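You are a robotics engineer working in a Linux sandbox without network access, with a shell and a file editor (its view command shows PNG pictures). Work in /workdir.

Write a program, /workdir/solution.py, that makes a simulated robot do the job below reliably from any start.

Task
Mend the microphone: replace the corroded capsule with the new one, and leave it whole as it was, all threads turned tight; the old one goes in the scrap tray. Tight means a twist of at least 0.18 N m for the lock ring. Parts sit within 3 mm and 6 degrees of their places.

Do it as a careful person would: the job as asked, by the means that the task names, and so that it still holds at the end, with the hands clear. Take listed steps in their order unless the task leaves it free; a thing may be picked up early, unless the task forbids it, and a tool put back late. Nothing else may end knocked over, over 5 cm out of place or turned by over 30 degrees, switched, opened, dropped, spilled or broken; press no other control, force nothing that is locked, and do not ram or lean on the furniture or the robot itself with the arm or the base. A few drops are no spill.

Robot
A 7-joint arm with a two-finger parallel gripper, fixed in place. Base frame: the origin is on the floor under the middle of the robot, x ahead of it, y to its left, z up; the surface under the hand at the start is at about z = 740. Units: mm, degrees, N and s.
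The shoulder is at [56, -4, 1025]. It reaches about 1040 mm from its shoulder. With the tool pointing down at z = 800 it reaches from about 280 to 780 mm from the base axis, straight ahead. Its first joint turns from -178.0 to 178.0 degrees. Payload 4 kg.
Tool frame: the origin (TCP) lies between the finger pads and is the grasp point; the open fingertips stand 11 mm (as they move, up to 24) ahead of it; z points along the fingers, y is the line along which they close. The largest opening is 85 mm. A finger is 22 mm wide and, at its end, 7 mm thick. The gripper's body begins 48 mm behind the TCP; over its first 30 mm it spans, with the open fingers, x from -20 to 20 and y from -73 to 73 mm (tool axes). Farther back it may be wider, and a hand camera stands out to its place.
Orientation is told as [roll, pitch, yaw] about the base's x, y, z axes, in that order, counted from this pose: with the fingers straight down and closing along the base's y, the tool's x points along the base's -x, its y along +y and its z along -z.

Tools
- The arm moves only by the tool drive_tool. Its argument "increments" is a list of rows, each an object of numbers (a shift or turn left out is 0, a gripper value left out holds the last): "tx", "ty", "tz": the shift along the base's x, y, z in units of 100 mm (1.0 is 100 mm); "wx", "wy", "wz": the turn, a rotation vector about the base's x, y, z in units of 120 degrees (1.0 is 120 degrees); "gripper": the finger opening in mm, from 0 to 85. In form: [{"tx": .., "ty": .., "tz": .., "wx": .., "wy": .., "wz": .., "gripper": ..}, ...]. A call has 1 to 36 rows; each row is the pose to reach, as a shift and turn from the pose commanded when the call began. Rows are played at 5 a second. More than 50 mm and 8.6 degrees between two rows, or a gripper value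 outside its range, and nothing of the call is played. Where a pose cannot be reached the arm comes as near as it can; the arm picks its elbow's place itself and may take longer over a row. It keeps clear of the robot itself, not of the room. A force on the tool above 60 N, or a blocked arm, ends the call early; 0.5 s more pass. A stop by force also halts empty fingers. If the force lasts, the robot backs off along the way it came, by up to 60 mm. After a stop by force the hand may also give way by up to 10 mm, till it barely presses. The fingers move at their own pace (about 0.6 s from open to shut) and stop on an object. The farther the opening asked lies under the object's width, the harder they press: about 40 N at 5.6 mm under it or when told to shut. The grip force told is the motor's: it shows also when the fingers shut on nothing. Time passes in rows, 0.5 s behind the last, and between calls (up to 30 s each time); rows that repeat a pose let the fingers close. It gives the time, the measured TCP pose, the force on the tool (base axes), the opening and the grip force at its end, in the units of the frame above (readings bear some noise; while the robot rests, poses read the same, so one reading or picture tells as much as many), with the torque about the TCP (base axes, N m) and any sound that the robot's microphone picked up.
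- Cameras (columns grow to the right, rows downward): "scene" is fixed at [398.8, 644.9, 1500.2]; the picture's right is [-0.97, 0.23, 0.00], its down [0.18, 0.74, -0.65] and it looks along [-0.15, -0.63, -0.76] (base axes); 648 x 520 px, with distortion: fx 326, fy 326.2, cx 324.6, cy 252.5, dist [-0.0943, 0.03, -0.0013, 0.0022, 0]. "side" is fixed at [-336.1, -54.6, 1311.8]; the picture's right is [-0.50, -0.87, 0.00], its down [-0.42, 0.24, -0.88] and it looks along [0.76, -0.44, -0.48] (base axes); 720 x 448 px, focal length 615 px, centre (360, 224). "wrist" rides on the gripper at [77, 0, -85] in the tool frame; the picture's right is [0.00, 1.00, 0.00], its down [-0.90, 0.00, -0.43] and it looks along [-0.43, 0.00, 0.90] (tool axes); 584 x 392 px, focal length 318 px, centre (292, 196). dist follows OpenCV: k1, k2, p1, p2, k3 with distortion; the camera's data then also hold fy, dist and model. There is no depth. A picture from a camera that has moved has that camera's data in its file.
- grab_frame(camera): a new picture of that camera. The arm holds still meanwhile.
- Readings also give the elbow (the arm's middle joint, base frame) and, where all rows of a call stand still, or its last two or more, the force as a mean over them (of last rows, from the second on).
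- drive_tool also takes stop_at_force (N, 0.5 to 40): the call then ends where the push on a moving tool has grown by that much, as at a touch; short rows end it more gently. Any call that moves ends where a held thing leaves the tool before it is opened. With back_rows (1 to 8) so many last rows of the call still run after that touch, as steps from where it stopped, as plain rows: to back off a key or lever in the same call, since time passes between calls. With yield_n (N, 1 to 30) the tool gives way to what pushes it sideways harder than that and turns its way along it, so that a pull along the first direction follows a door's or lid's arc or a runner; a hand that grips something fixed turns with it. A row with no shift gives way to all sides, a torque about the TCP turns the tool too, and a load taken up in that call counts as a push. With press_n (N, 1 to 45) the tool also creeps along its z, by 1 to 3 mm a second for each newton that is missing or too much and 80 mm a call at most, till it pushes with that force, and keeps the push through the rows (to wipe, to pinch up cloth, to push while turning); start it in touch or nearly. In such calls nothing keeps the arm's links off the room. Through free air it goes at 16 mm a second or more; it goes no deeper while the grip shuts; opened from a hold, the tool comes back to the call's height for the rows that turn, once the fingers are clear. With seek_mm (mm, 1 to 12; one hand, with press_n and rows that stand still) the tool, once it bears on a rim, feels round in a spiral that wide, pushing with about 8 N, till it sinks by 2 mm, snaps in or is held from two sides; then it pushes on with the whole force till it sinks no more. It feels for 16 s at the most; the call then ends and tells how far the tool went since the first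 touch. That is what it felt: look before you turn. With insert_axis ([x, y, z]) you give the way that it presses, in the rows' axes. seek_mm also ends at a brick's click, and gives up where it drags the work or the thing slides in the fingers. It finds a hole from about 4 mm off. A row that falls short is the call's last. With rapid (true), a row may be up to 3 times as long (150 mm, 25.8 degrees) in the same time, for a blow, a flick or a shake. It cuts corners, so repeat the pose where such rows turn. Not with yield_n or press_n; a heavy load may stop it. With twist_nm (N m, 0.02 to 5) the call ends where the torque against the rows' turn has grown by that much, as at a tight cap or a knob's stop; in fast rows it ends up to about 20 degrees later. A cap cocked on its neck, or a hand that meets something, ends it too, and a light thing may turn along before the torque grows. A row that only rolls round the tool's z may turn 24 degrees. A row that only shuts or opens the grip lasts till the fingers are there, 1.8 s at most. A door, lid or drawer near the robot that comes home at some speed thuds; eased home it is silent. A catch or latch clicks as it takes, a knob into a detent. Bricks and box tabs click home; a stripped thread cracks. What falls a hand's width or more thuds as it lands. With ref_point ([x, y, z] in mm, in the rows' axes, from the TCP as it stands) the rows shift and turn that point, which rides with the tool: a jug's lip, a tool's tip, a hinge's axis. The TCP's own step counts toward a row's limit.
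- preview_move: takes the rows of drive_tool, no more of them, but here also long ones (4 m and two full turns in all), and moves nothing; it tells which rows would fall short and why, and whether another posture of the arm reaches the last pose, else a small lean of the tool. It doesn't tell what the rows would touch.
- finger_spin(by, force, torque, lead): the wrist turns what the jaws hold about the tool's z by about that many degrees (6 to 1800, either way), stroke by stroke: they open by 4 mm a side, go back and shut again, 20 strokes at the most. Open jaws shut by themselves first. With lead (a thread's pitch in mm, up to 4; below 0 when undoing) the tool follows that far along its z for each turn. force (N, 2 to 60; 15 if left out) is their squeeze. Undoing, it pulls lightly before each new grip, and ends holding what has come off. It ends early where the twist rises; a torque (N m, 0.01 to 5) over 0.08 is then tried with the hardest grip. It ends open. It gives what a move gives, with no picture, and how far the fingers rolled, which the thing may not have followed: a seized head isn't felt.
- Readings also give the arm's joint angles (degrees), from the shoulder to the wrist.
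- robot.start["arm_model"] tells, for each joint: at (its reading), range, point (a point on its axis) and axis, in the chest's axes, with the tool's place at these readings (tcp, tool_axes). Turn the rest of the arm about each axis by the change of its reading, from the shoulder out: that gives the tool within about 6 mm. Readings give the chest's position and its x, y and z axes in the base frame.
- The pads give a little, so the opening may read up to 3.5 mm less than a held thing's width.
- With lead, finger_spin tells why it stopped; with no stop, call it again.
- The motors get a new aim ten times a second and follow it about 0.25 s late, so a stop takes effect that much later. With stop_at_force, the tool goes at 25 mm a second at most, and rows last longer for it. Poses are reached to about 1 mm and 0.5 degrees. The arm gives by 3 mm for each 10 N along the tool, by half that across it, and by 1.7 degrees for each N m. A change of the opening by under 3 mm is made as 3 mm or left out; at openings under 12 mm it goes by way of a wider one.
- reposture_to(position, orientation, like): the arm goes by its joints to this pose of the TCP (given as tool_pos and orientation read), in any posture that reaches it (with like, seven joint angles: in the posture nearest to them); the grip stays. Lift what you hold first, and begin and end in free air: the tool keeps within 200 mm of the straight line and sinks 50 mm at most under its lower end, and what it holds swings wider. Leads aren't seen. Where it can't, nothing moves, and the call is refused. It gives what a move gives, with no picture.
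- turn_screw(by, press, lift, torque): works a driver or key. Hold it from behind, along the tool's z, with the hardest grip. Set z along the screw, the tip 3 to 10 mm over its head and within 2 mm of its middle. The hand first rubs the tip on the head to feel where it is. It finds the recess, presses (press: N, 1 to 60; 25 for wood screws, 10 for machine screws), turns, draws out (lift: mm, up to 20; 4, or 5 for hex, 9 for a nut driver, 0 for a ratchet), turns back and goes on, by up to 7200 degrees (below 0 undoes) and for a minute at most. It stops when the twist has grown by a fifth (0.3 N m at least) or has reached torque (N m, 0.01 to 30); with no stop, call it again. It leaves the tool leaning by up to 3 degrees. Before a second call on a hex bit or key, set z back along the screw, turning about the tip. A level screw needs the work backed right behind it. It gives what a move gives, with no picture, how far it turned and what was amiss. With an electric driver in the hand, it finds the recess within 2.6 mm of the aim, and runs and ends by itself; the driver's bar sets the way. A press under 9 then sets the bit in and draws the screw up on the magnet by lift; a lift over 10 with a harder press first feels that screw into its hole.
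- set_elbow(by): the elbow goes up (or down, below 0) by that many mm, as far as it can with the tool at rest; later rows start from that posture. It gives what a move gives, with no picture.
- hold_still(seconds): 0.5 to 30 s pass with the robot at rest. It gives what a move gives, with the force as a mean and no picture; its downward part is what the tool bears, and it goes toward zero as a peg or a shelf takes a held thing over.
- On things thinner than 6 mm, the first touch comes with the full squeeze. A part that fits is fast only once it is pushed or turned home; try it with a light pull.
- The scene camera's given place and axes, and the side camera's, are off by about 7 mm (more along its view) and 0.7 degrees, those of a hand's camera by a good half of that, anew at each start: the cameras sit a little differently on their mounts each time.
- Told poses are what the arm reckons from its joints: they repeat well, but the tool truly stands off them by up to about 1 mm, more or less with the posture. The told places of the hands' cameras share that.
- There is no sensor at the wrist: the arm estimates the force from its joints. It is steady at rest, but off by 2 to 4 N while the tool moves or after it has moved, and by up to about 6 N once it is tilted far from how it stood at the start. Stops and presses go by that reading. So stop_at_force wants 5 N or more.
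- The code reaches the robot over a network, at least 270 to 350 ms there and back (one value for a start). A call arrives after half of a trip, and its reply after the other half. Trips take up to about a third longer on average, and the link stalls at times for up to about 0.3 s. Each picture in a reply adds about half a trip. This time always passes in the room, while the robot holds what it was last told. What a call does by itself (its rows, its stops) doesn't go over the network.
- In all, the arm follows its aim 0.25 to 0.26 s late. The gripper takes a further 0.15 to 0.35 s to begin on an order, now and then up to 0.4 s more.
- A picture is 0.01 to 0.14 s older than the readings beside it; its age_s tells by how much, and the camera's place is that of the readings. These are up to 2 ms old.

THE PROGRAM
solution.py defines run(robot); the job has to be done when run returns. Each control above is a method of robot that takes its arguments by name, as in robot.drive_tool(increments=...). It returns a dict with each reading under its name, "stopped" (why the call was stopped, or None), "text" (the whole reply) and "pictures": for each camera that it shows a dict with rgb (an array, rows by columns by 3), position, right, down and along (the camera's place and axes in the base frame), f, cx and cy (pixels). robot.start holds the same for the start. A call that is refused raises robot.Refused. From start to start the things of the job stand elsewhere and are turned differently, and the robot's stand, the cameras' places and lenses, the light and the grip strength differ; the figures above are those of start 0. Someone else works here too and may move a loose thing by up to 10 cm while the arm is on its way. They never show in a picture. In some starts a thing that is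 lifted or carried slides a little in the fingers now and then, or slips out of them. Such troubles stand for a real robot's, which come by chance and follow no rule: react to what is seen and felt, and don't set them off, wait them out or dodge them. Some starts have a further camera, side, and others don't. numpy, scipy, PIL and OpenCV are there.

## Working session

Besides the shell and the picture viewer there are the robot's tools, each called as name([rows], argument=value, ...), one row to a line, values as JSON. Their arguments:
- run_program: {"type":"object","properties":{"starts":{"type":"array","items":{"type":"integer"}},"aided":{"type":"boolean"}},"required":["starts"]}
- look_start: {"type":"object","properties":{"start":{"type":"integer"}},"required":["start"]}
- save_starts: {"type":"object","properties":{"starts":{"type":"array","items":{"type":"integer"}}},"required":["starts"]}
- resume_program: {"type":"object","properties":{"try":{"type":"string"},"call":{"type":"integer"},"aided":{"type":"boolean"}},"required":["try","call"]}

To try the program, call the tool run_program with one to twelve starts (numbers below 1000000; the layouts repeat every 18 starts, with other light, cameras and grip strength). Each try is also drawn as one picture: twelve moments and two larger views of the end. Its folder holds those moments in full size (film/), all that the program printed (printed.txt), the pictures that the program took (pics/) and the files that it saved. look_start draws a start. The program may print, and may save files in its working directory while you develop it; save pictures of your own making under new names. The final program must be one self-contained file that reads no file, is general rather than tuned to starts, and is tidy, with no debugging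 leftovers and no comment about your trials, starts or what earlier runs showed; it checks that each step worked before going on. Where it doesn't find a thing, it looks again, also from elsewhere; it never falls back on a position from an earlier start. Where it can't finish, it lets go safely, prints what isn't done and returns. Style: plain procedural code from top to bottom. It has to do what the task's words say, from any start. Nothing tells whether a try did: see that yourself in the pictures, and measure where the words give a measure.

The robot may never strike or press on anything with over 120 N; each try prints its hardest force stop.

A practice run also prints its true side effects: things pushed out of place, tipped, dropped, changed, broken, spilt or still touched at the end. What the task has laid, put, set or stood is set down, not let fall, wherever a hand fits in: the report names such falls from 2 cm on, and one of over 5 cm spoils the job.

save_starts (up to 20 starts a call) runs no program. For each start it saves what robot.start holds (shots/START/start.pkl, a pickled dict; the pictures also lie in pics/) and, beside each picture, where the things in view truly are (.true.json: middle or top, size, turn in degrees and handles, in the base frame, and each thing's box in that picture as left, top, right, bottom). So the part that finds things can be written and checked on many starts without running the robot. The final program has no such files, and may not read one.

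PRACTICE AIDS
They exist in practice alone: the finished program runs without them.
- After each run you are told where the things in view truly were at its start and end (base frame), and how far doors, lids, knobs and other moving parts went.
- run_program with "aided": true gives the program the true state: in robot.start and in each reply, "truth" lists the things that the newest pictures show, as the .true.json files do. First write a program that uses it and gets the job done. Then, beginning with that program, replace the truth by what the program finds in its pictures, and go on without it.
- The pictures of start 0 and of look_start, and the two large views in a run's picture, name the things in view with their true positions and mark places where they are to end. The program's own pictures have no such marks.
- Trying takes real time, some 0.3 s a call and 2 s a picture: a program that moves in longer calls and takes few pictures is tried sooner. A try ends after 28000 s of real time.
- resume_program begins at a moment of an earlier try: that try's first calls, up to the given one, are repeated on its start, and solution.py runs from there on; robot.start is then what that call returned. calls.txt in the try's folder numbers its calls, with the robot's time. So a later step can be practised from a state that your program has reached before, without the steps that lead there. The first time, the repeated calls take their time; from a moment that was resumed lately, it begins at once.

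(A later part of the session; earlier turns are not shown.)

View /workdir/v/z0.png

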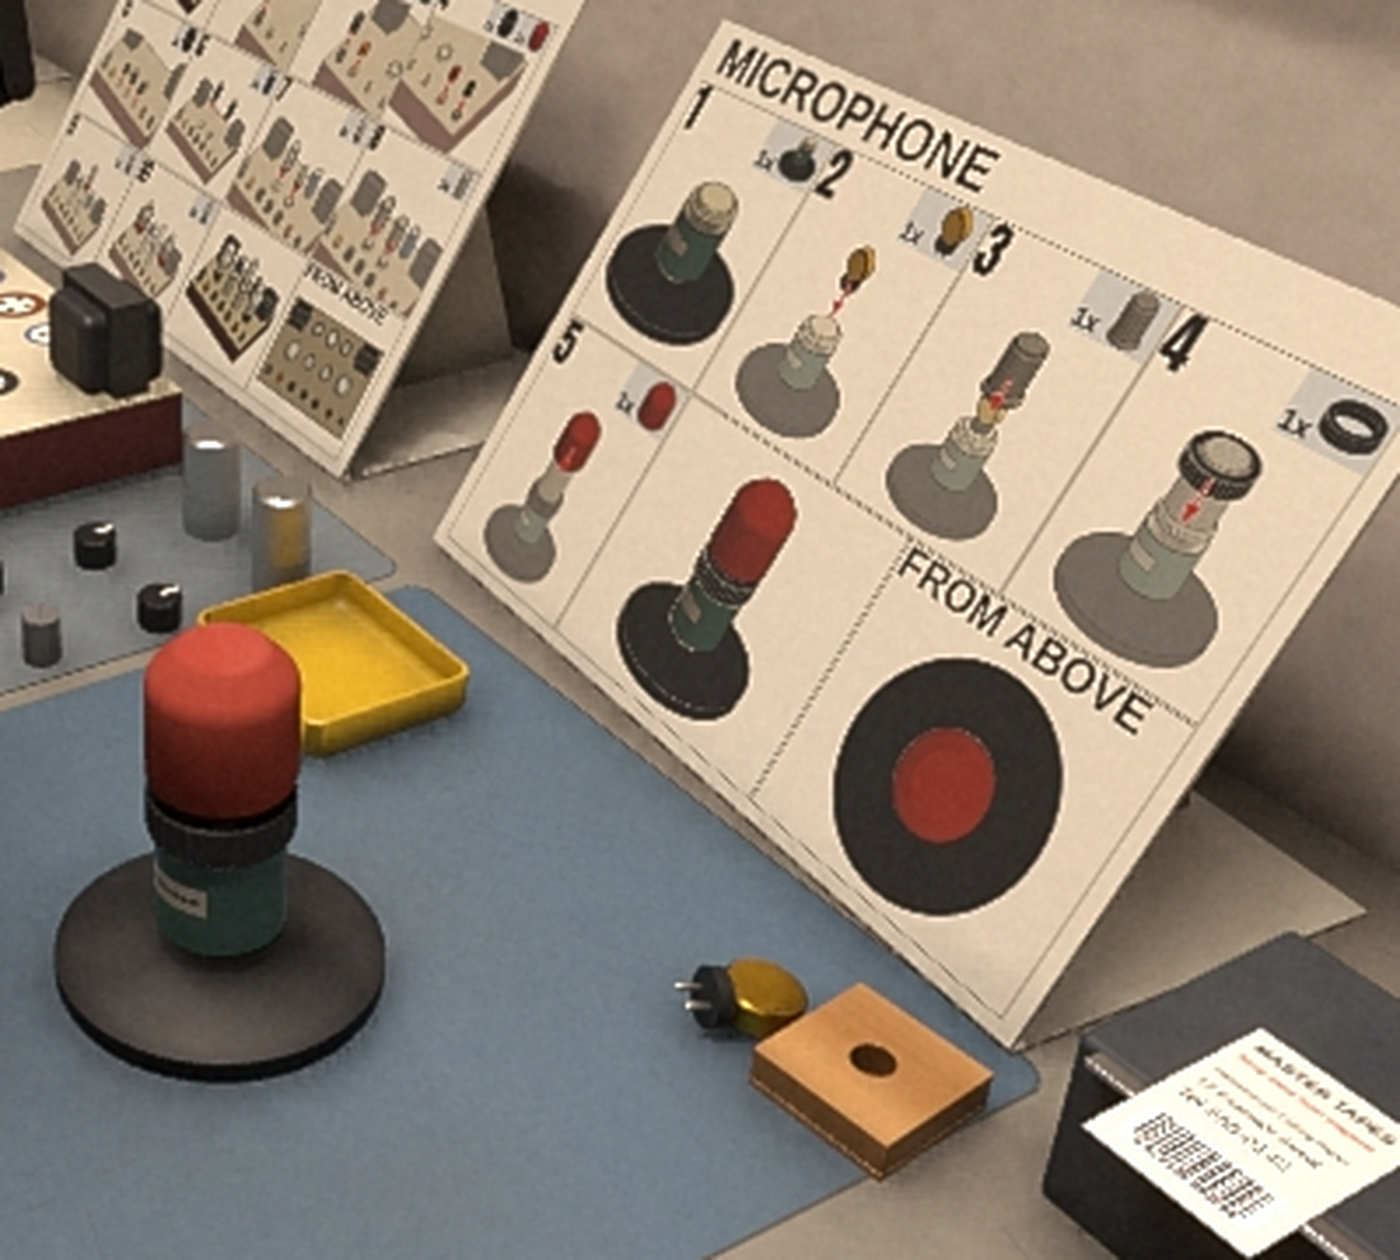

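View /workdir/v/side0.png

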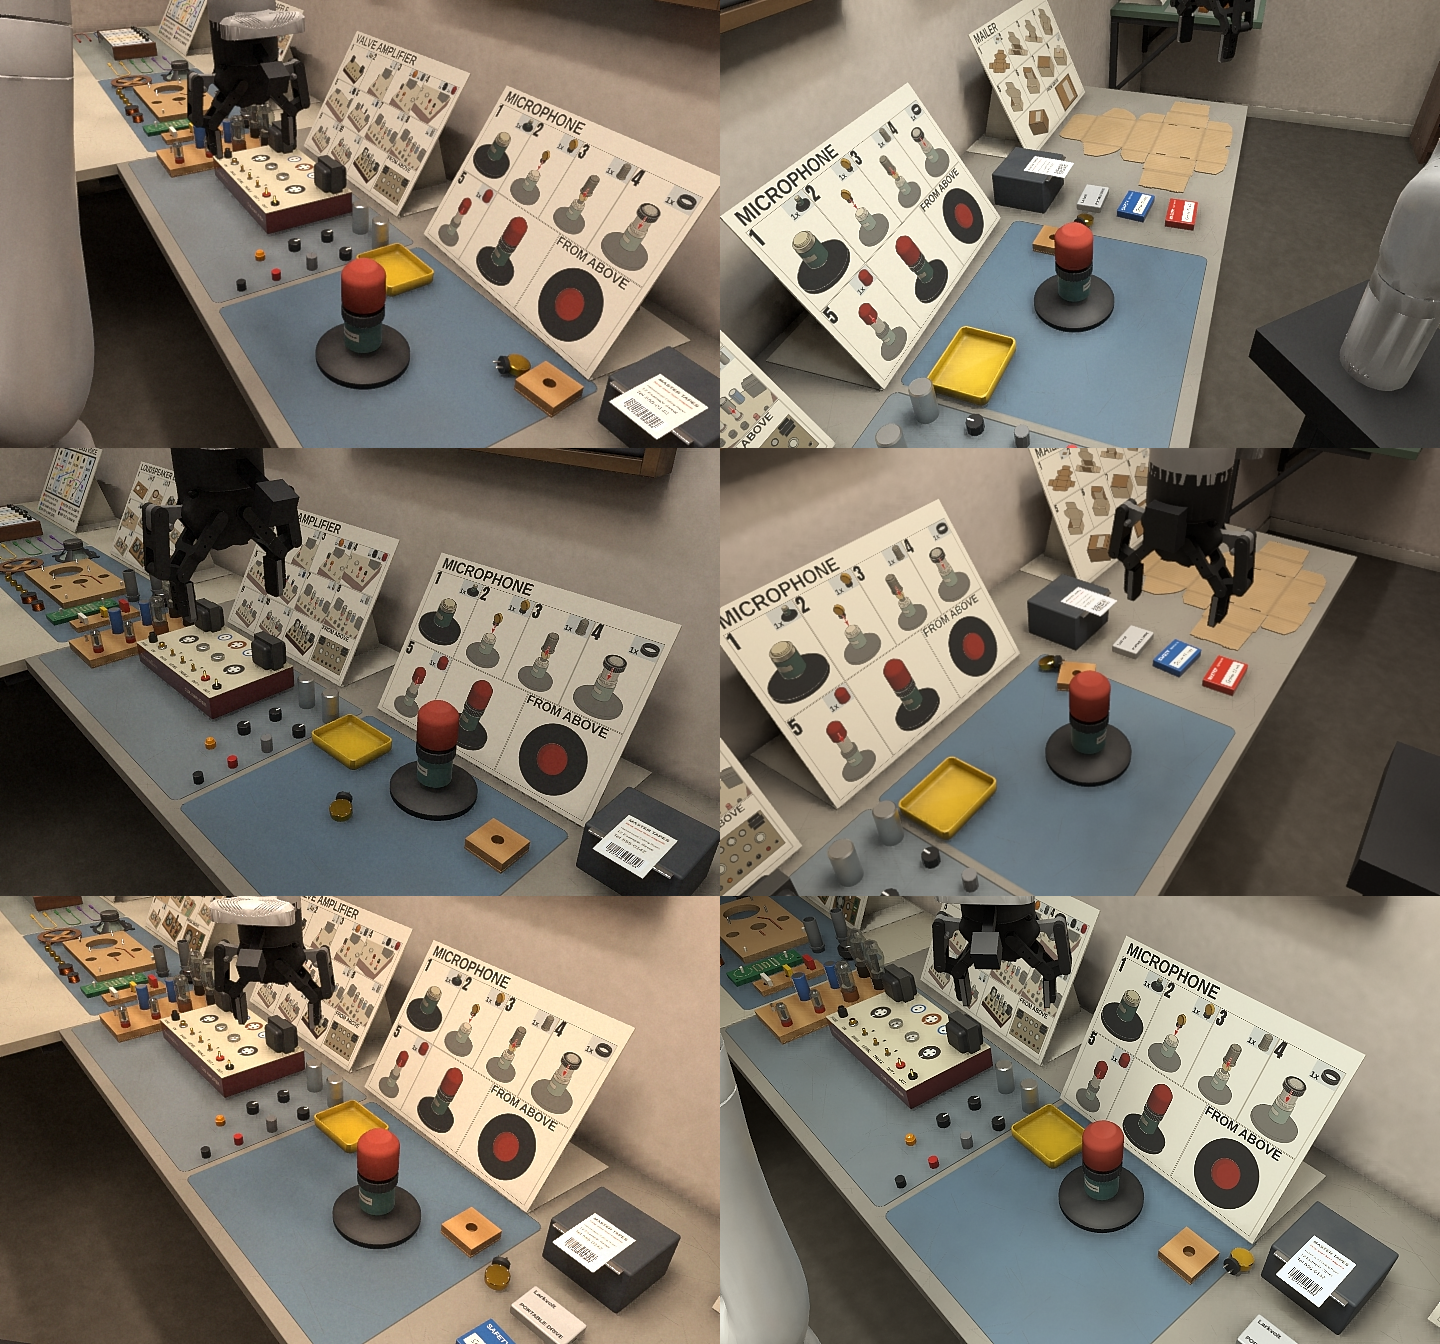

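View /workdir/v/side1.png

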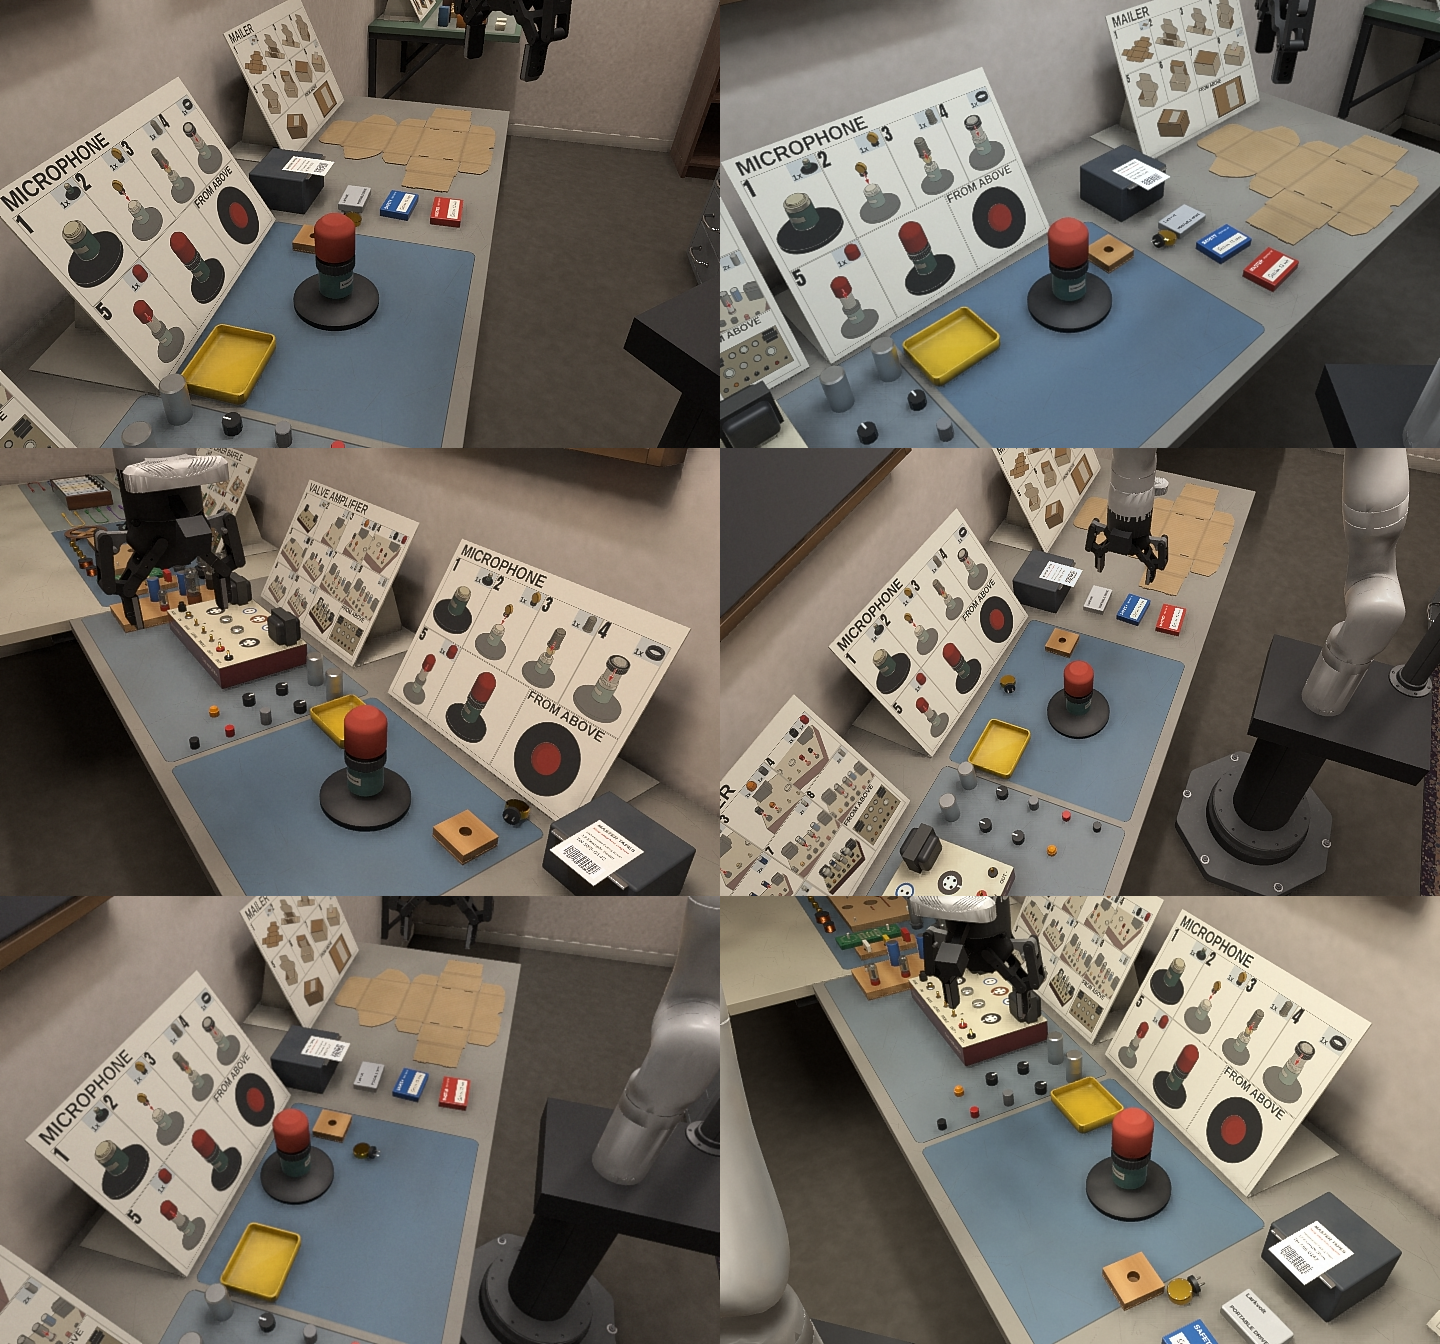

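View /workdir/v/side2.png

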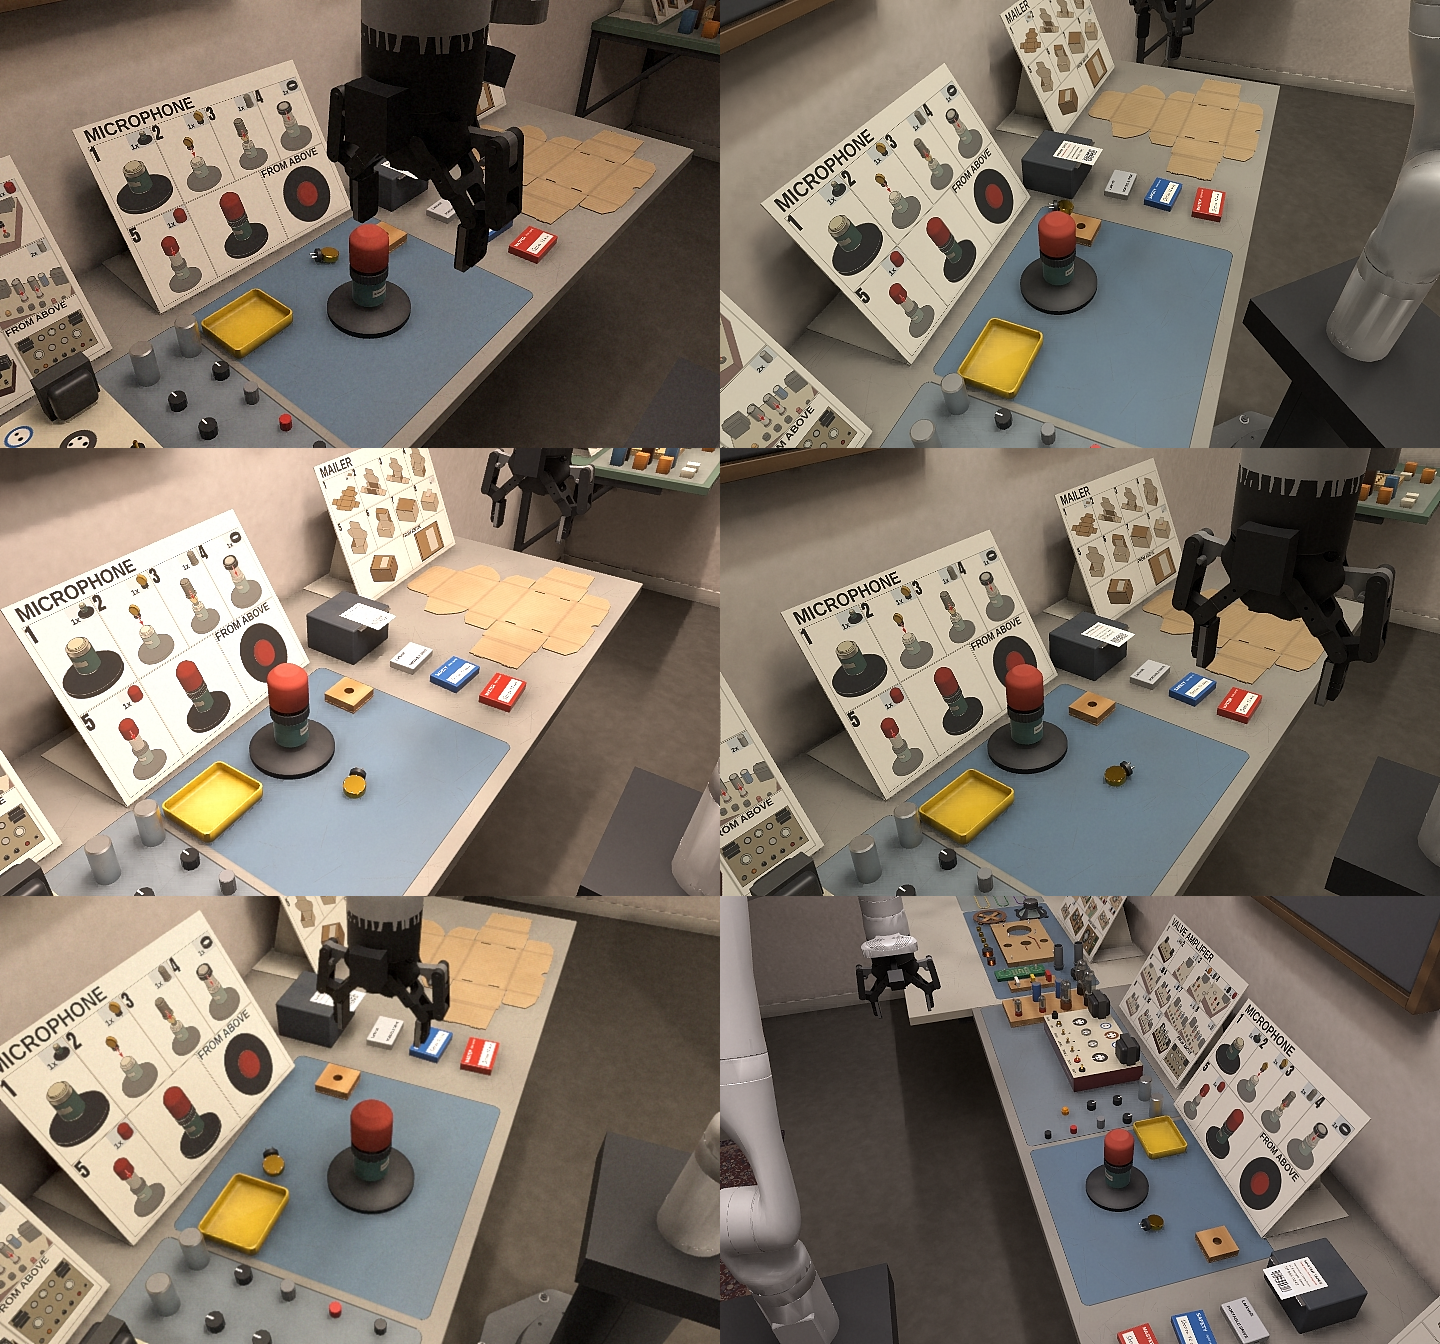

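```bash
mkdir -p /workdir/dev; cd /workdir; cat > dev/lib0.py <<'EOF'
import numpy as np, cv2, pickle
from scipy.spatial.transform import Rotation as Rot
R0 = np.diag([-1.0, 1.0, -1.0])
S = {}
def rz(a): return Rot.from_euler('z', a, degrees=True).as_matrix()
def ry(a): return Rot.from_euler('y', a, degrees=True).as_matrix()
def rx(a): return Rot.from_euler('x', a, degrees=True).as_matrix()
def pose_of(r):
    return np.array(r['tool_pos'], float), Rot.from_euler('xyz', r['orientation'], degrees=True).as_matrix() @ R0
def down(az, lean=0):
    """camera toward azimuth az; lean>0 swings the fingers toward the camera side"""
    return rz(az + 180) @ R0 @ ry(lean)
def begin(robot):
    S['robot'] = robot; S['r'] = robot.start; S['p'], S['R'] = pose_of(robot.start); S['n'] = 0
def show(tag, r):
    print(tag, '|', r['text'].replace('\n', '; '))
def brief(tag, r):
    print(tag, 't', r['time_s'], 'p', r['tool_pos'], 'o', r['orientation'], 'F', r['ft_force'], 'M', r['moment'], 'gap', r['finger_gap'], r['finger_force'], 'stop', r['stopped'], 'j', r['joint angles'], [l for l in r['text'].split('\n') if not any(l.startswith(k) for k in ('time_s','tool_pos','orientation','ft_force','moment','finger_','joint angles','elbow','chest'))])
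def sync(r):
    S['r'] = r; S['p'], S['R'] = pose_of(r); return r
def move(p=None, R=None, g=None, step=40, turn=8, hold=0, tag=None, **kw):
    p = S['p'] if p is None else np.array(p, float); R = S['R'] if R is None else R
    dp = p - S['p']; w = Rot.from_matrix(R @ S['R'].T).as_rotvec(degrees=True)
    n = int(max(1, np.ceil(np.linalg.norm(dp) / step), np.ceil(np.linalg.norm(w) / turn)))
    assert n + hold <= 36, n
    rows = []
    for k in list(range(1, n + 1)) + [n] * hold:
        a, b = dp * k / n / 100, w * k / n / 120
        row = dict(tx=a[0], ty=a[1], tz=a[2], wx=b[0], wy=b[1], wz=b[2])
        if g is not None: row['gripper'] = g
        rows.append({k: float(v) for k, v in row.items()})
    r = S['robot'].drive_tool(increments=rows, **kw)
    S['r'] = r
    if r['stopped'] or kw.get('press_n') or kw.get('yield_n'): sync(r)
    else: S['p'], S['R'] = p, R
    if tag: brief(tag, r)
    return r
def grip(g, tag=None): return move(g=g, hold=2, tag=tag)
def snap(name, cam='wrist'):
    r = S['robot'].grab_frame(camera=cam)
    pic = dict(r['pictures'][cam]); pic['tool'] = pose_of(S['r']); pic['truth'] = r.get('truth'); pic['gap'] = S['r']['finger_gap']
    pickle.dump(pic, open(f'x_{name}.pkl', 'wb'))
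    cv2.imwrite(f'x_{name}.png', pic['rgb'][:, :, ::-1])
    return r
def thing(r, name):
    for t in r['truth'] if isinstance(r['truth'], list) else r['truth']['things']:
        if t['name'] == name and 'centre' in t: return t
def view(target, az, dist, lean=0):
    """put the target on the optical axis at this distance"""
    R = down(az, lean)
    cam = np.array(target, float) - R @ np.array([-0.43, 0, 0.903]) * dist
    return cam - R @ np.array([77, 0, -85.]), R
EOF
cat > dev/e1.py <<'EOF'
def run(robot):
    begin(robot)
    print(type(robot.start['truth']), [m for m in dir(robot) if not m.startswith('_')])
    mic = np.array(thing(robot.start, 'studio microphone')['centre']); cap = np.array(thing(robot.start, 'capsule')['centre'])
    r = move([200, -430, 1030], down(-90 + 0, 0), tag='a')
    print(r.keys(), list(r['pictures'].keys()))
    show('full', r)
    r = snap('over'); print(r.keys()); show('grab', r)
    p, R = view([mic[0], mic[1], 850], -60, 250); move(p, R, tag='b'); snap('mic1')
    p, R = view([mic[0], mic[1], 820], 0, 220, -25); move(p, R, tag='c'); snap('mic2')
    p, R = view(cap, 0, 250); move(p, R, tag='d'); snap('cap1')
    p, R = view(cap, -20, 150); move(p, R, tag='d'); snap('cap2')
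    p, R = view(cap, -20, 170, -30); move(p, R, tag='d'); snap('cap3')
    p, R = view(cap, 70, 150); move(p, R, tag='d'); snap('cap4')
    p, R = view([0,-520,1000], 0, 150); move(p, R, tag='d')
    move([150,-480,1100], down(0, 25)); snap('over2')
EOF
cat dev/lib0.py dev/e1.py > solution.py
```

```text
(no output)
```

run_program(starts=[0], aided=true)

```text
start 0: the program ran to its end; ended at 24 s after 17 calls; force stops 0; side effects: none; picture: runs/002_start0/film.png
truly, at the start (base frame, mm): studio microphone middle [226.0, -388.0, 783.0], turned -167.0 degrees; foam windshield middle [226.0, -388.0, 862.0], turned -167.0 degrees; capsule middle [103.0, -546.0, 750.0], turned -20.0 degrees; lock ring middle [226.0, -388.0, 820.0], turned -167.0 degrees; scrap tray top [375.0, -535.0, 744.0], turned 0.0 degrees; terminal nut middle [460.0, -300.0, 748.0], turned 180.0 degrees; terminal nut middle [460.0, -360.0, 748.0], turned 180.0 degrees; fuse cap middle [460.0, -425.0, 753.0], turned 180.0 degrees; lamp lens middle [530.0, -360.0, 749.0], turned 180.0 degrees; pointer knob middle [460.0, -490.0, 748.0], turned -180.0 degrees; pointer knob middle [530.0, -425.0, 748.0], turned -180.0 degrees; scrap tray middle [375.0, -535.0, 751.0], turned 180.0 degrees; screening can middle [460.0, -560.0, 769.0], turned -180.0 degrees; pointer knob middle [530.0, -490.0, 748.0], turned -180.0 degrees; screening can middle [530.0, -560.0, 769.0], turned -180.0 degrees
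truly, at the end (base frame, mm): studio microphone middle [226.0, -388.0, 783.0], turned -167.0 degrees; foam windshield middle [226.0, -388.0, 862.0], turned -167.0 degrees; capsule middle [103.0, -546.0, 750.0], turned -20.0 degrees; lock ring middle [226.0, -388.0, 820.0], turned -167.0 degrees; scrap tray top [375.0, -535.0, 744.0], turned 0.0 degrees; capsule holder middle [48.0, -558.0, 749.0], turned -174.0 degrees; label middle [-75.0, -586.0, 815.0], turned 180.0 degrees; leaflet middle [238.0, -730.0, 873.0], turned 176.0 degrees; label feeder middle [-75.0, -626.0, 777.0], turned 180.0 degrees; scrap tray middle [375.0, -535.0, 751.0], turned 180.0 degrees; drive middle [-90.0, -497.0, 748.0], turned -178.0 degrees; safety tape middle [-90.0, -407.0, 748.0], turned 176.0 degrees
truly, parts that move: mailer left inner wall turns from 90 (shut) to 0 (open) degrees: 0 at the start, 0 to 0 on the way, 0 at the end; mailer left back ear turns from 90 (shut) to 0 (open) degrees: 0 at the start, 0 to 0 on the way, 0 at the end; mailer left lid wing turns from 90 (shut) to 0 (open) degrees: 0 at the start, 0 to 0 on the way, 0 at the end; mailer left outer wall turns from 90 (shut) to 0 (open) degrees: -0 at the start, -0 to -0 on the way, -0 at the end
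.45, -0.07] gap 85.2 0.0 stop None j [-78.1, 21.0, -8.5, 83.6, 3.0, 75.6, -20.5] ["joints allow a turn about the tool's z of: [170.0, -250.0]"]
dict_keys(['stopped', 'text', 'time_s', 'tool_pos', 'orientation', 'ft_force', 'moment', 'finger_gap', 'finger_force', 'joint angles', 'elbow', "joints allow a turn about the tool's z of", 'chest position', 'chest axes', 'truth', 'pictures']) []
full | time_s: 3.1; tool_pos: [200.1, -430.3, 1030.7]; orientation: [-0.2, -0.1, 90.1]; ft_force: [1.7, -1.1, -3.4]; moment: [0.33, 0.45, -0.07]; finger_gap: 85.2; finger_force: 0.0; joint angles: [-78.1, 21.0, -8.5, 83.6, 3.0, 75.6, -20.5]; elbow: [85.9, -148.0, 1417.9]; joints allow a turn about the tool's z of: [170.0, -250.0]; chest position: [0.1, 0.0, 1024.8]; chest axes: [[1.0, 0.0, 0.0], [0.0, 1.0, 0.0], [0.0, 0.0, 1.0]]
dict_keys(['stopped', 'text', 'taken', 'truth', 'pictures'])
grab | taken
b t 5.1 p [241.3, -414.5, 990.5] o [0.1, -0.1, 120.0] F [1.8, -1.2, -2.0] M [0.11, 0.35, 0.07] gap 85.2 0.0 stop None j [-76.4, 23.2, -14.5, 88.6, 6.2, 69.0, 0.8] ["joints allow a turn about the tool's z of: [240.0, -230.0]"]
c t 8.2 p [289.8, -388.3, 915.8] o [-0.1, -24.8, -179.8] F [1.8, -0.8, -2.1] M [0.14, 0.42, -0.1] gap 85.2 0.1 stop None j [-59.9, 40.1, -21.9, 82.0, 30.0, 81.9, 30.5] ["joints allow a turn about the tool's z of: [280.0, -170.0]"]
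d t 10.8 p [132.9, -546.3, 890.5] o [-0.2, 0.1, -180.0] F [1.6, -0.2, -1.9] M [0.0, 0.36, 0.07] gap 85.2 0.0 stop None j [-97.7, 43.9, -28.4, 76.3, 21.2, 65.2, 67.1] ["joints allow a turn about the tool's z of: [290.0, -130.0]"]
d t 12.6 p [90.8, -541.0, 800.6] o [0.1, -0.1, 160.0] F [2.7, -1.5, -0.6] M [0.37, 0.5, -0.01] gap 85.2 0.1 stop None j [-99.1, 48.7, -21.8, 84.0, 21.0, 51.4, 50.8] ["joints allow a turn about the tool's z of: [280.0, -150.0]"]
d t 14.7 p [132.0, -556.2, 811.6] o [0.0, -30.1, 159.7] F [1.3, -2.2, -1.0] M [0.44, 0.35, -0.18] gap 85.2 0.1 stop None j [-73.9, 61.9, -8.5, 56.1, 29.6, 84.9, 39.6] ["joints allow a turn about the tool's z of: [250.0, -150.0]"]
d t 18.3 p [98.6, -557.9, 800.9] o [0.0, 0.0, -109.9] F [3.0, 0.9, -1.7] M [-0.03, 0.53, -0.06] gap 85.2 0.1 stop None j [-107.2, 55.7, -41.3, 79.2, 39.2, 59.8, 128.6] ["joints allow a turn about the tool's z of: [360.0, -60.0]"]
d t 21.4 p [-12.9, -520.0, 1050.9] o [0.3, 0.1, 179.9] F [1.1, -1.4, -3.0] M [0.19, 0.1, -0.1] gap 85.2 0.1 stop None j [-114.6, 33.5, -31.9, 64.3, 16.9, 86.2, 86.1] ["joints allow a turn about the tool's z of: [290.0, -110.0]"]
```

```bash
cd /workdir; ls runs/002_start0 runs/002_start0/*/; head -3 runs/002_start0/printed.txt | cut -c1-600; cat runs/002_start0/calls.txt | cut -c1-200 | head -8
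cat > dev/mont.py <<'EOF'
import sys, cv2, numpy as np
def mont(ims, cols, out, scale=1.0):
    h = max(i.shape[0] for i in ims); w = max(i.shape[1] for i in ims)
    rows = (len(ims)+cols-1)//cols
    W = np.zeros((rows*h, cols*w, 3), np.uint8)
    for k,i in enumerate(ims):
        W[(k//cols)*h:(k//cols)*h+i.shape[0], (k%cols)*w:(k%cols)*w+i.shape[1]] = i
    if scale != 1: W = cv2.resize(W, None, fx=scale, fy=scale, interpolation=cv2.INTER_AREA if scale<1 else cv2.INTER_CUBIC)
    cv2.imwrite(out, W)
if __name__ == '__main__':
    cols=int(sys.argv[1]); scale=float(sys.argv[2]); ims=[]
    for f in sys.argv[3:]:
        crop=None
        if '@' in f: f,c=f.split('@'); crop=list(map(int,c.split(',')))
        i=cv2.imread(f)
        if crop: i=i[crop[1]:crop[3],crop[0]:crop[2]].copy()
        if scale!=1: i=cv2.resize(i,None,fx=scale,fy=scale,interpolation=cv2.INTER_AREA if scale<1 else cv2.INTER_CUBIC)
        cv2.putText(i,f.split('/')[-1][:-4],(3,12),0,0.45,(0,255,255),1)
        ims.append(i)
    mont(ims, cols, '/workdir/v/m.png')
EOF
cd runs/002_start0; python3 ../../dev/mont.py 2 1 $(find . -name 'x_*.png' | sort)
```

```text
runs/002_start0:
calls.txt
film
film.png
pics
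printed.txt
solution.py
x_cap1.pkl
x_cap1.png
x_cap2.pkl
x_cap2.png
x_cap3.pkl
x_cap3.png
x_cap4.pkl
x_cap4.png
x_mic1.pkl
x_mic1.png
x_mic2.pkl
x_mic2.png
x_over.pkl
x_over.png
x_over2.pkl
x_over2.png

runs/002_start0/film/:
00_0s.png
01_0s.png
02_5s.png
03_5s.png
04_11s.png
05_11s.png
06_18s.png
07_18s.png
08_23s.png
09_23s.png
10_24s.png
11_24s.png

runs/002_start0/pics/:
000_scene.json
000_scene.png
000_side.json
000_side.png
000_wrist.json
000_wrist.png
002_wrist.json
002_wrist.png
005_wrist.json
005_wrist.png
007_wrist.json
007_wrist.png
010_wrist.json
010_wrist.png
012_wrist.json
012_wrist.png
014_wrist.json
014_wrist.png
017_wrist.json
017_wrist.png
020_wrist.json
020_wrist.png
<class 'list'> ['Refused', 'start']
a t 3.1 p [200.1, -430.3, 1030.7] o [-0.2, -0.1, 90.1] F [1.7, -1.1, -3.4] M [0.33, 0.45, -0.07] gap 85.2 0.0 stop None j [-78.1, 21.0, -8.5, 83.6, 3.0, 75.6, -20.5] ["joints allow a turn about the tool's z of: [170.0, -250.0]"]
dict_keys(['stopped', 'text', 'time_s', 'tool_pos', 'orientation', 'ft_force', 'moment', 'finger_gap', 'finger_force', 'joint angles', 'elbow', "joints allow a turn about the tool's z of", 'chest position', 'chest axes', 'truth', 'pictures']) []
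1 3.1 s drive_tool
2 3.4 s grab_frame
3 5.1 s drive_tool
4 5.4 s grab_frame
5 8.2 s drive_tool
6 8.5 s grab_frame
7 10.8 s drive_tool
8 11.1 s grab_frame
```

View /workdir/v/m.png

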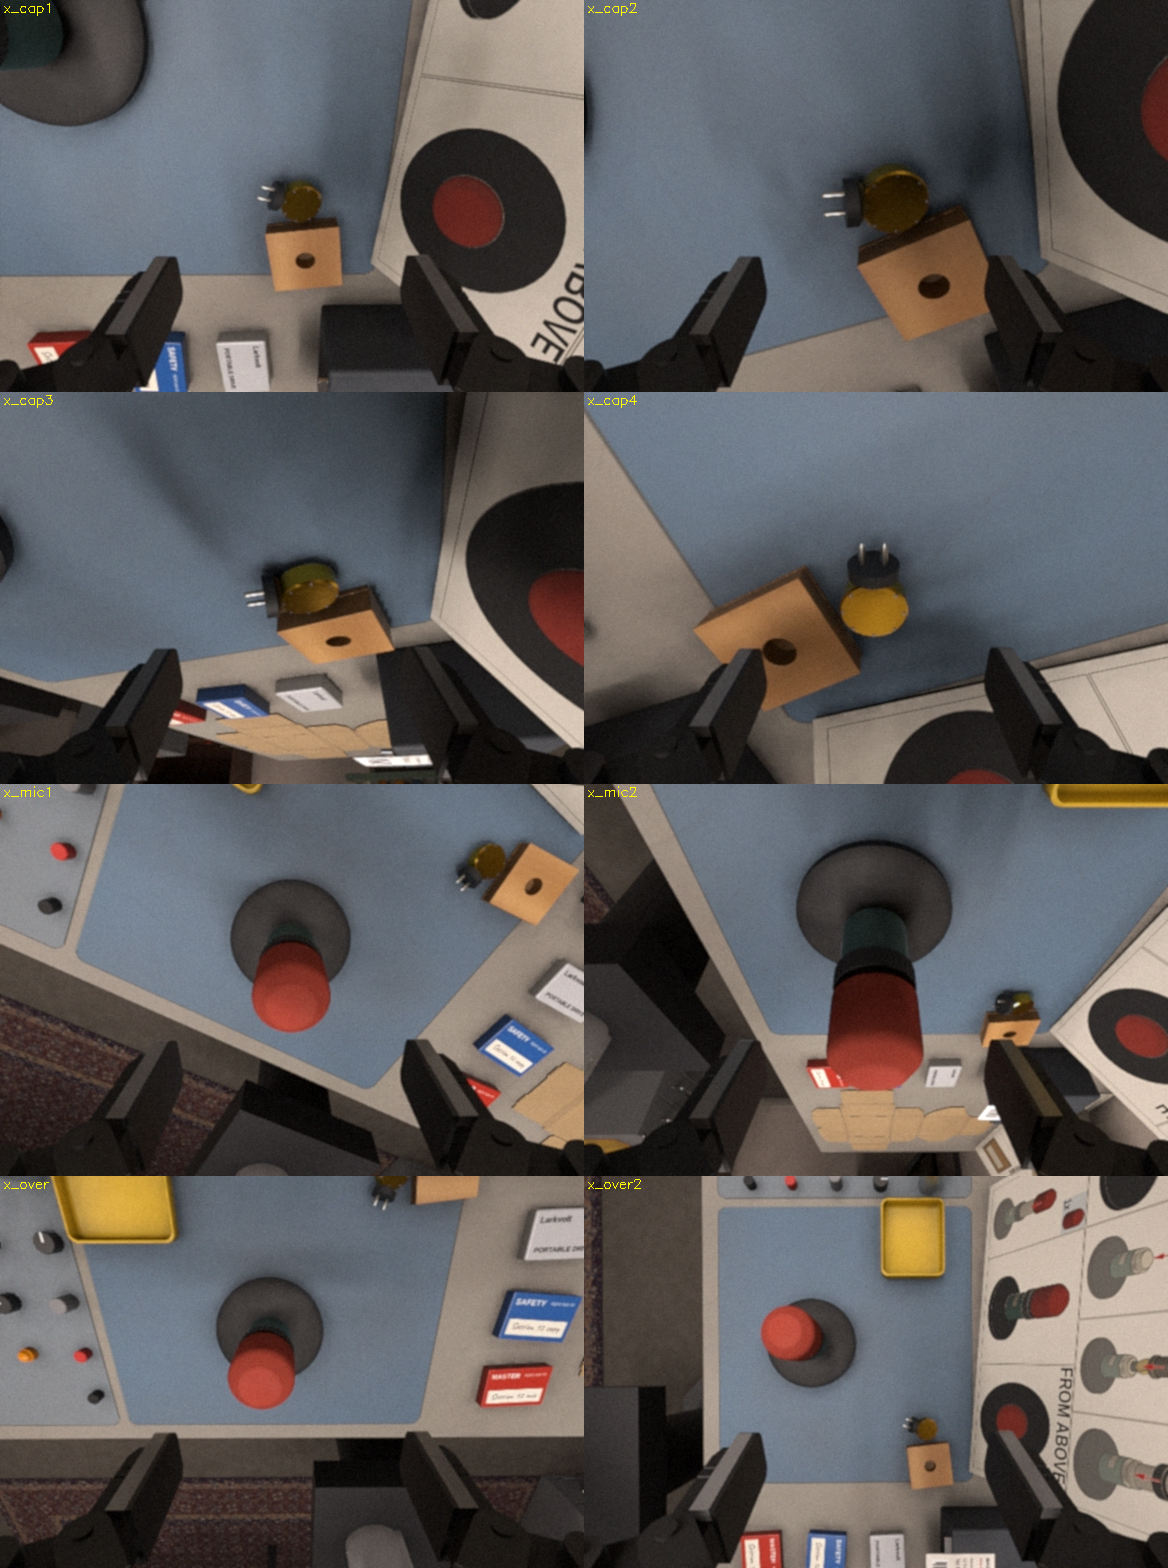

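```bash
cd /workdir/runs/002_start0; python3 ../../dev/mont.py 3 4 x_cap2.png@225,145,355,255 x_cap3.png@230,145,360,255 x_cap4.png@225,140,355,250
cd /workdir; cat > dev/e2.py <<'EOF'
def run(robot):
    begin(robot)
    mic = np.array([226., -388, 0])
    A = -60
    move(mic + [0, 0, 950], down(A), tag='a')
    move(mic + [0, 0, 866], tag='down', stop_at_force=15)
    snap('f0')
    for g in (62, 57, 54, 51, 48):
        grip(g, tag='g%d' % g)
    snap('f1'); snap('f1s', 'side')
    for k in range(8):
        move(S['p'] + [0, 0, 8], step=4, hold=2, tag='up')
    snap('f2'); snap('f2s', 'side')
    move(S['p'] + [0, 0, 40], tag='up')
    move([340, -360, S['p'][2]], tag='over')
    move([340, -360, 790], tag='over')
    move([340, -360, 765], stop_at_force=6, tag='set')
    snap('f3')
    grip(85, tag='open')
    move([340, -360, 950], tag='up')
    p, R = view(mic + [0, 0, 840], A, 170); move(p, R, tag='b'); snap('m1'); snap('m1s', 'side')
    p, R = view(mic + [0, 0, 840], A, 170, -30); move(p, R, tag='b'); r = snap('m2')
    print(r['truth'])
EOF
cat dev/lib0.py dev/e2.py > solution.py
```

```text
(no output)
```

View /workdir/v/m.png

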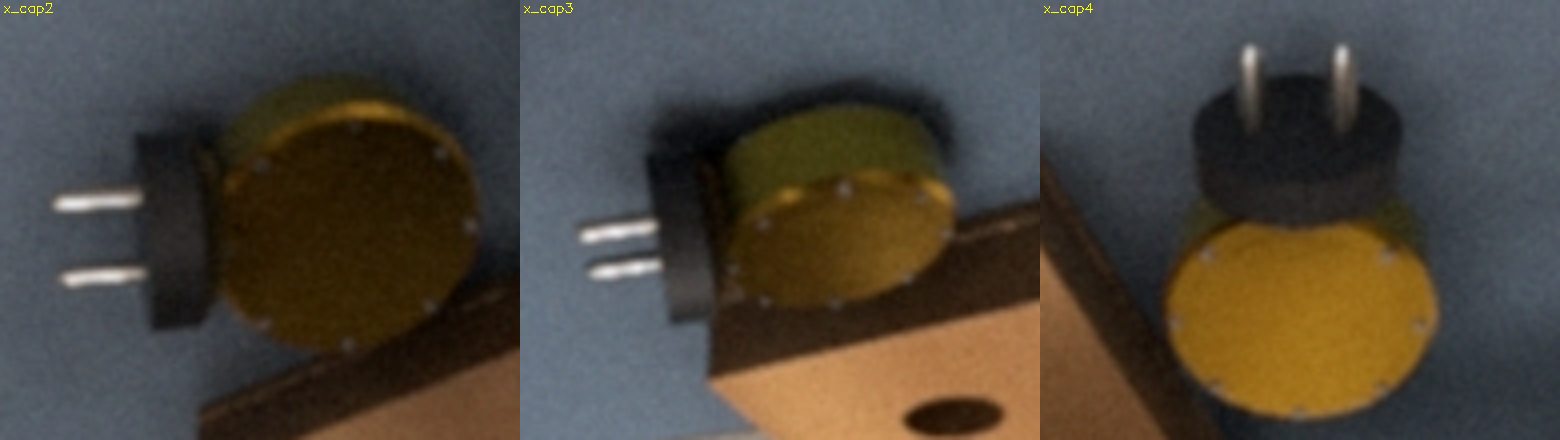

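run_program(starts=[0], aided=true)

```text
start 0: the program ran to its end; ended at 46 s after 32 calls; force stops 0; side effects: none; picture: runs/003_start0/film.png
truly, at the start (base frame, mm): studio microphone middle [226.0, -388.0, 783.0], turned -167.0 degrees; foam windshield middle [226.0, -388.0, 862.0], turned -167.0 degrees; capsule middle [103.0, -546.0, 750.0], turned -20.0 degrees; lock ring middle [226.0, -388.0, 820.0], turned -167.0 degrees; scrap tray top [375.0, -535.0, 744.0], turned 0.0 degrees; terminal nut middle [460.0, -300.0, 748.0], turned 180.0 degrees; terminal nut middle [460.0, -360.0, 748.0], turned 180.0 degrees; fuse cap middle [460.0, -425.0, 753.0], turned 180.0 degrees; lamp lens middle [530.0, -360.0, 749.0], turned 180.0 degrees; pointer knob middle [460.0, -490.0, 748.0], turned -180.0 degrees; pointer knob middle [530.0, -425.0, 748.0], turned -180.0 degrees; scrap tray middle [375.0, -535.0, 751.0], turned 180.0 degrees; screening can middle [460.0, -560.0, 769.0], turned -180.0 degrees; pointer knob middle [530.0, -490.0, 748.0], turned -180.0 degrees; screening can middle [530.0, -560.0, 769.0], turned -180.0 degrees
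truly, at the end (base frame, mm): studio microphone middle [226.0, -388.0, 783.0], turned -167.0 degrees; mesh basket middle [226.0, -388.0, 850.0], turned -167.0 degrees; foam windshield middle [341.0, -360.0, 768.0], turned -167.0 degrees; capsule middle [103.0, -546.0, 750.0], turned -20.0 degrees; lock ring middle [226.0, -388.0, 820.0], turned -167.0 degrees; scrap tray top [375.0, -535.0, 744.0], turned 0.0 degrees; scrap tray middle [375.0, -535.0, 751.0], turned 180.0 degrees; fuse cap middle [460.0, -425.0, 753.0], turned 180.0 degrees; terminal nut middle [460.0, -360.0, 748.0], turned 180.0 degrees; pointer knob middle [460.0, -490.0, 748.0], turned -180.0 degrees; capsule holder middle [48.0, -558.0, 749.0], turned -174.0 degrees; terminal nut middle [460.0, -300.0, 748.0], turned 180.0 degrees; screening can middle [460.0, -560.0, 769.0], turned -180.0 degrees; leaflet middle [238.0, -730.0, 873.0], turned 176.0 degrees; pointer knob middle [530.0, -425.0, 748.0], turned -180.0 degrees; lamp lens middle [530.0, -360.0, 749.0], turned 180.0 degrees
tool's z of: [250.0, -230.0]"]
b t 45.8 p [240.6, -414.6, 900.8] o [0.2, -30.0, 119.8] F [2.3, -0.8, -2.3] M [0.24, 0.53, 0.1] gap 85.2 0.1 stop None j [-70.9, 50.4, -13.0, 64.5, 10.1, 96.3, -1.9] ["joints allow a turn about the tool's z of: [220.0, -210.0]"]
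[{'name': 'studio microphone', 'centre': [226.0, -388.0, 783.0], 'size': [130.0, 130.0, 86.0], 'yaw': -167.0, 'tilt': 0, 'foot_top_z': [740.0, 826.0]}, {'name': 'mesh basket', 'centre': [226.0, -388.0, 850.0], 'size': [49.0, 49.0, 60.0], 'yaw': -167.0, 'tilt': 0, 'foot_top_z': [820.0, 880.0]}, {'name': 'foam windshield', 'centre': [341.0, -360.0, 768.0], 'size': [58.0, 58.0, 57.0], 'yaw': -167.0, 'tilt': 0, 'foot_top_z': [740.0, 797.0]}, {'name': 'capsule', 'centre': [103.0, -546.0, 750.0], 'size': [33.0, 24.0, 50.0], 'yaw': -20.0, 'tilt': 100, 'foot_top_z': [734.0, 767.0]}, {'name': 'lock ring', 'centre': [226.0, -388.0, 820.0], 'size': [58.0, 58.0, 16.0], 'yaw': -167.0, 'tilt': 0, 'foot_top_z': [812.0, 828.0]}, {'name': 'scrap tray', 'top': [375.0, -535.0, 744.0], 'size': [100.0, 80.0], 'yaw': 0.0}, {'name': 'scrap tray', 'centre': [375.0, -535.0, 751.0], 'size': [110.0, 90.0, 22.0], 'yaw': 180.0, 'tilt': 0, 'foot_top_z': [740.0, 762.0]}, {'name': 'fuse cap', 'centre': [460.0, -425.0, 753.0], 'size': [19.0, 19.0, 26.0], 'yaw': 180.0, 'tilt': 0, 'foot_top_z': [740.0, 766.0]}, {'name': 'terminal nut', 'centre': [460.0, -360.0, 748.0], 'size': [16.0, 16.0, 16.0], 'yaw': 180.0, 'tilt': 0, 'foot_top_z': [740.0, 756.0]}, {'name': 'pointer knob', 'centre': [460.0, -490.0, 748.0], 'size': [23.0, 23.0, 17.0], 'yaw': -180.0, 'tilt': 0, 'foot_top_z': [740.0, 757.0]}, {'name': 'capsule holder', 'centre': [48.0, -558.0, 749.0], 'size': [60.0, 60.0, 18.0], 'yaw': -174.0, 'tilt': 0, 'foot_top_z': [740.0, 758.0]}, {'name': 'terminal nut', 'centre': [460.0, -300.0, 748.0], 'size': [16.0, 16.0, 16.0], 'yaw': 180.0, 'tilt': 0, 'foot_top_z': [740.0, 756.0]}, {'name': 'screening can', 'centre': [460.0, -560.0, 769.0], 'size': [30.0, 30.0, 58.0], 'yaw': -180.0, 'tilt': 0, 'foot_top_z': [740.0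, 798.0]}, {'name': 'leaflet', 'centre': [238.0, -730.0, 873.0], 'size': [420.0, 193.0, 265.0], 'yaw': 176.0, 'tilt': 0, 'foot_top_z': [740.0, 1005.0]}, {'name': 'pointer knob', 'centre': [530.0, -425.0, 748.0], 'size': [23.0, 23.0, 17.0], 'yaw': -180.0, 'tilt': 0, 'foot_top_z': [740.0, 757.0]}, {'name': 'lamp lens', 'centre': [530.0, -360.0, 749.0], 'size': [18.0, 18.0, 18.0], 'yaw': 180.0, 'tilt': 0, 'foot_top_z': [740.0, 758.0]}]
```

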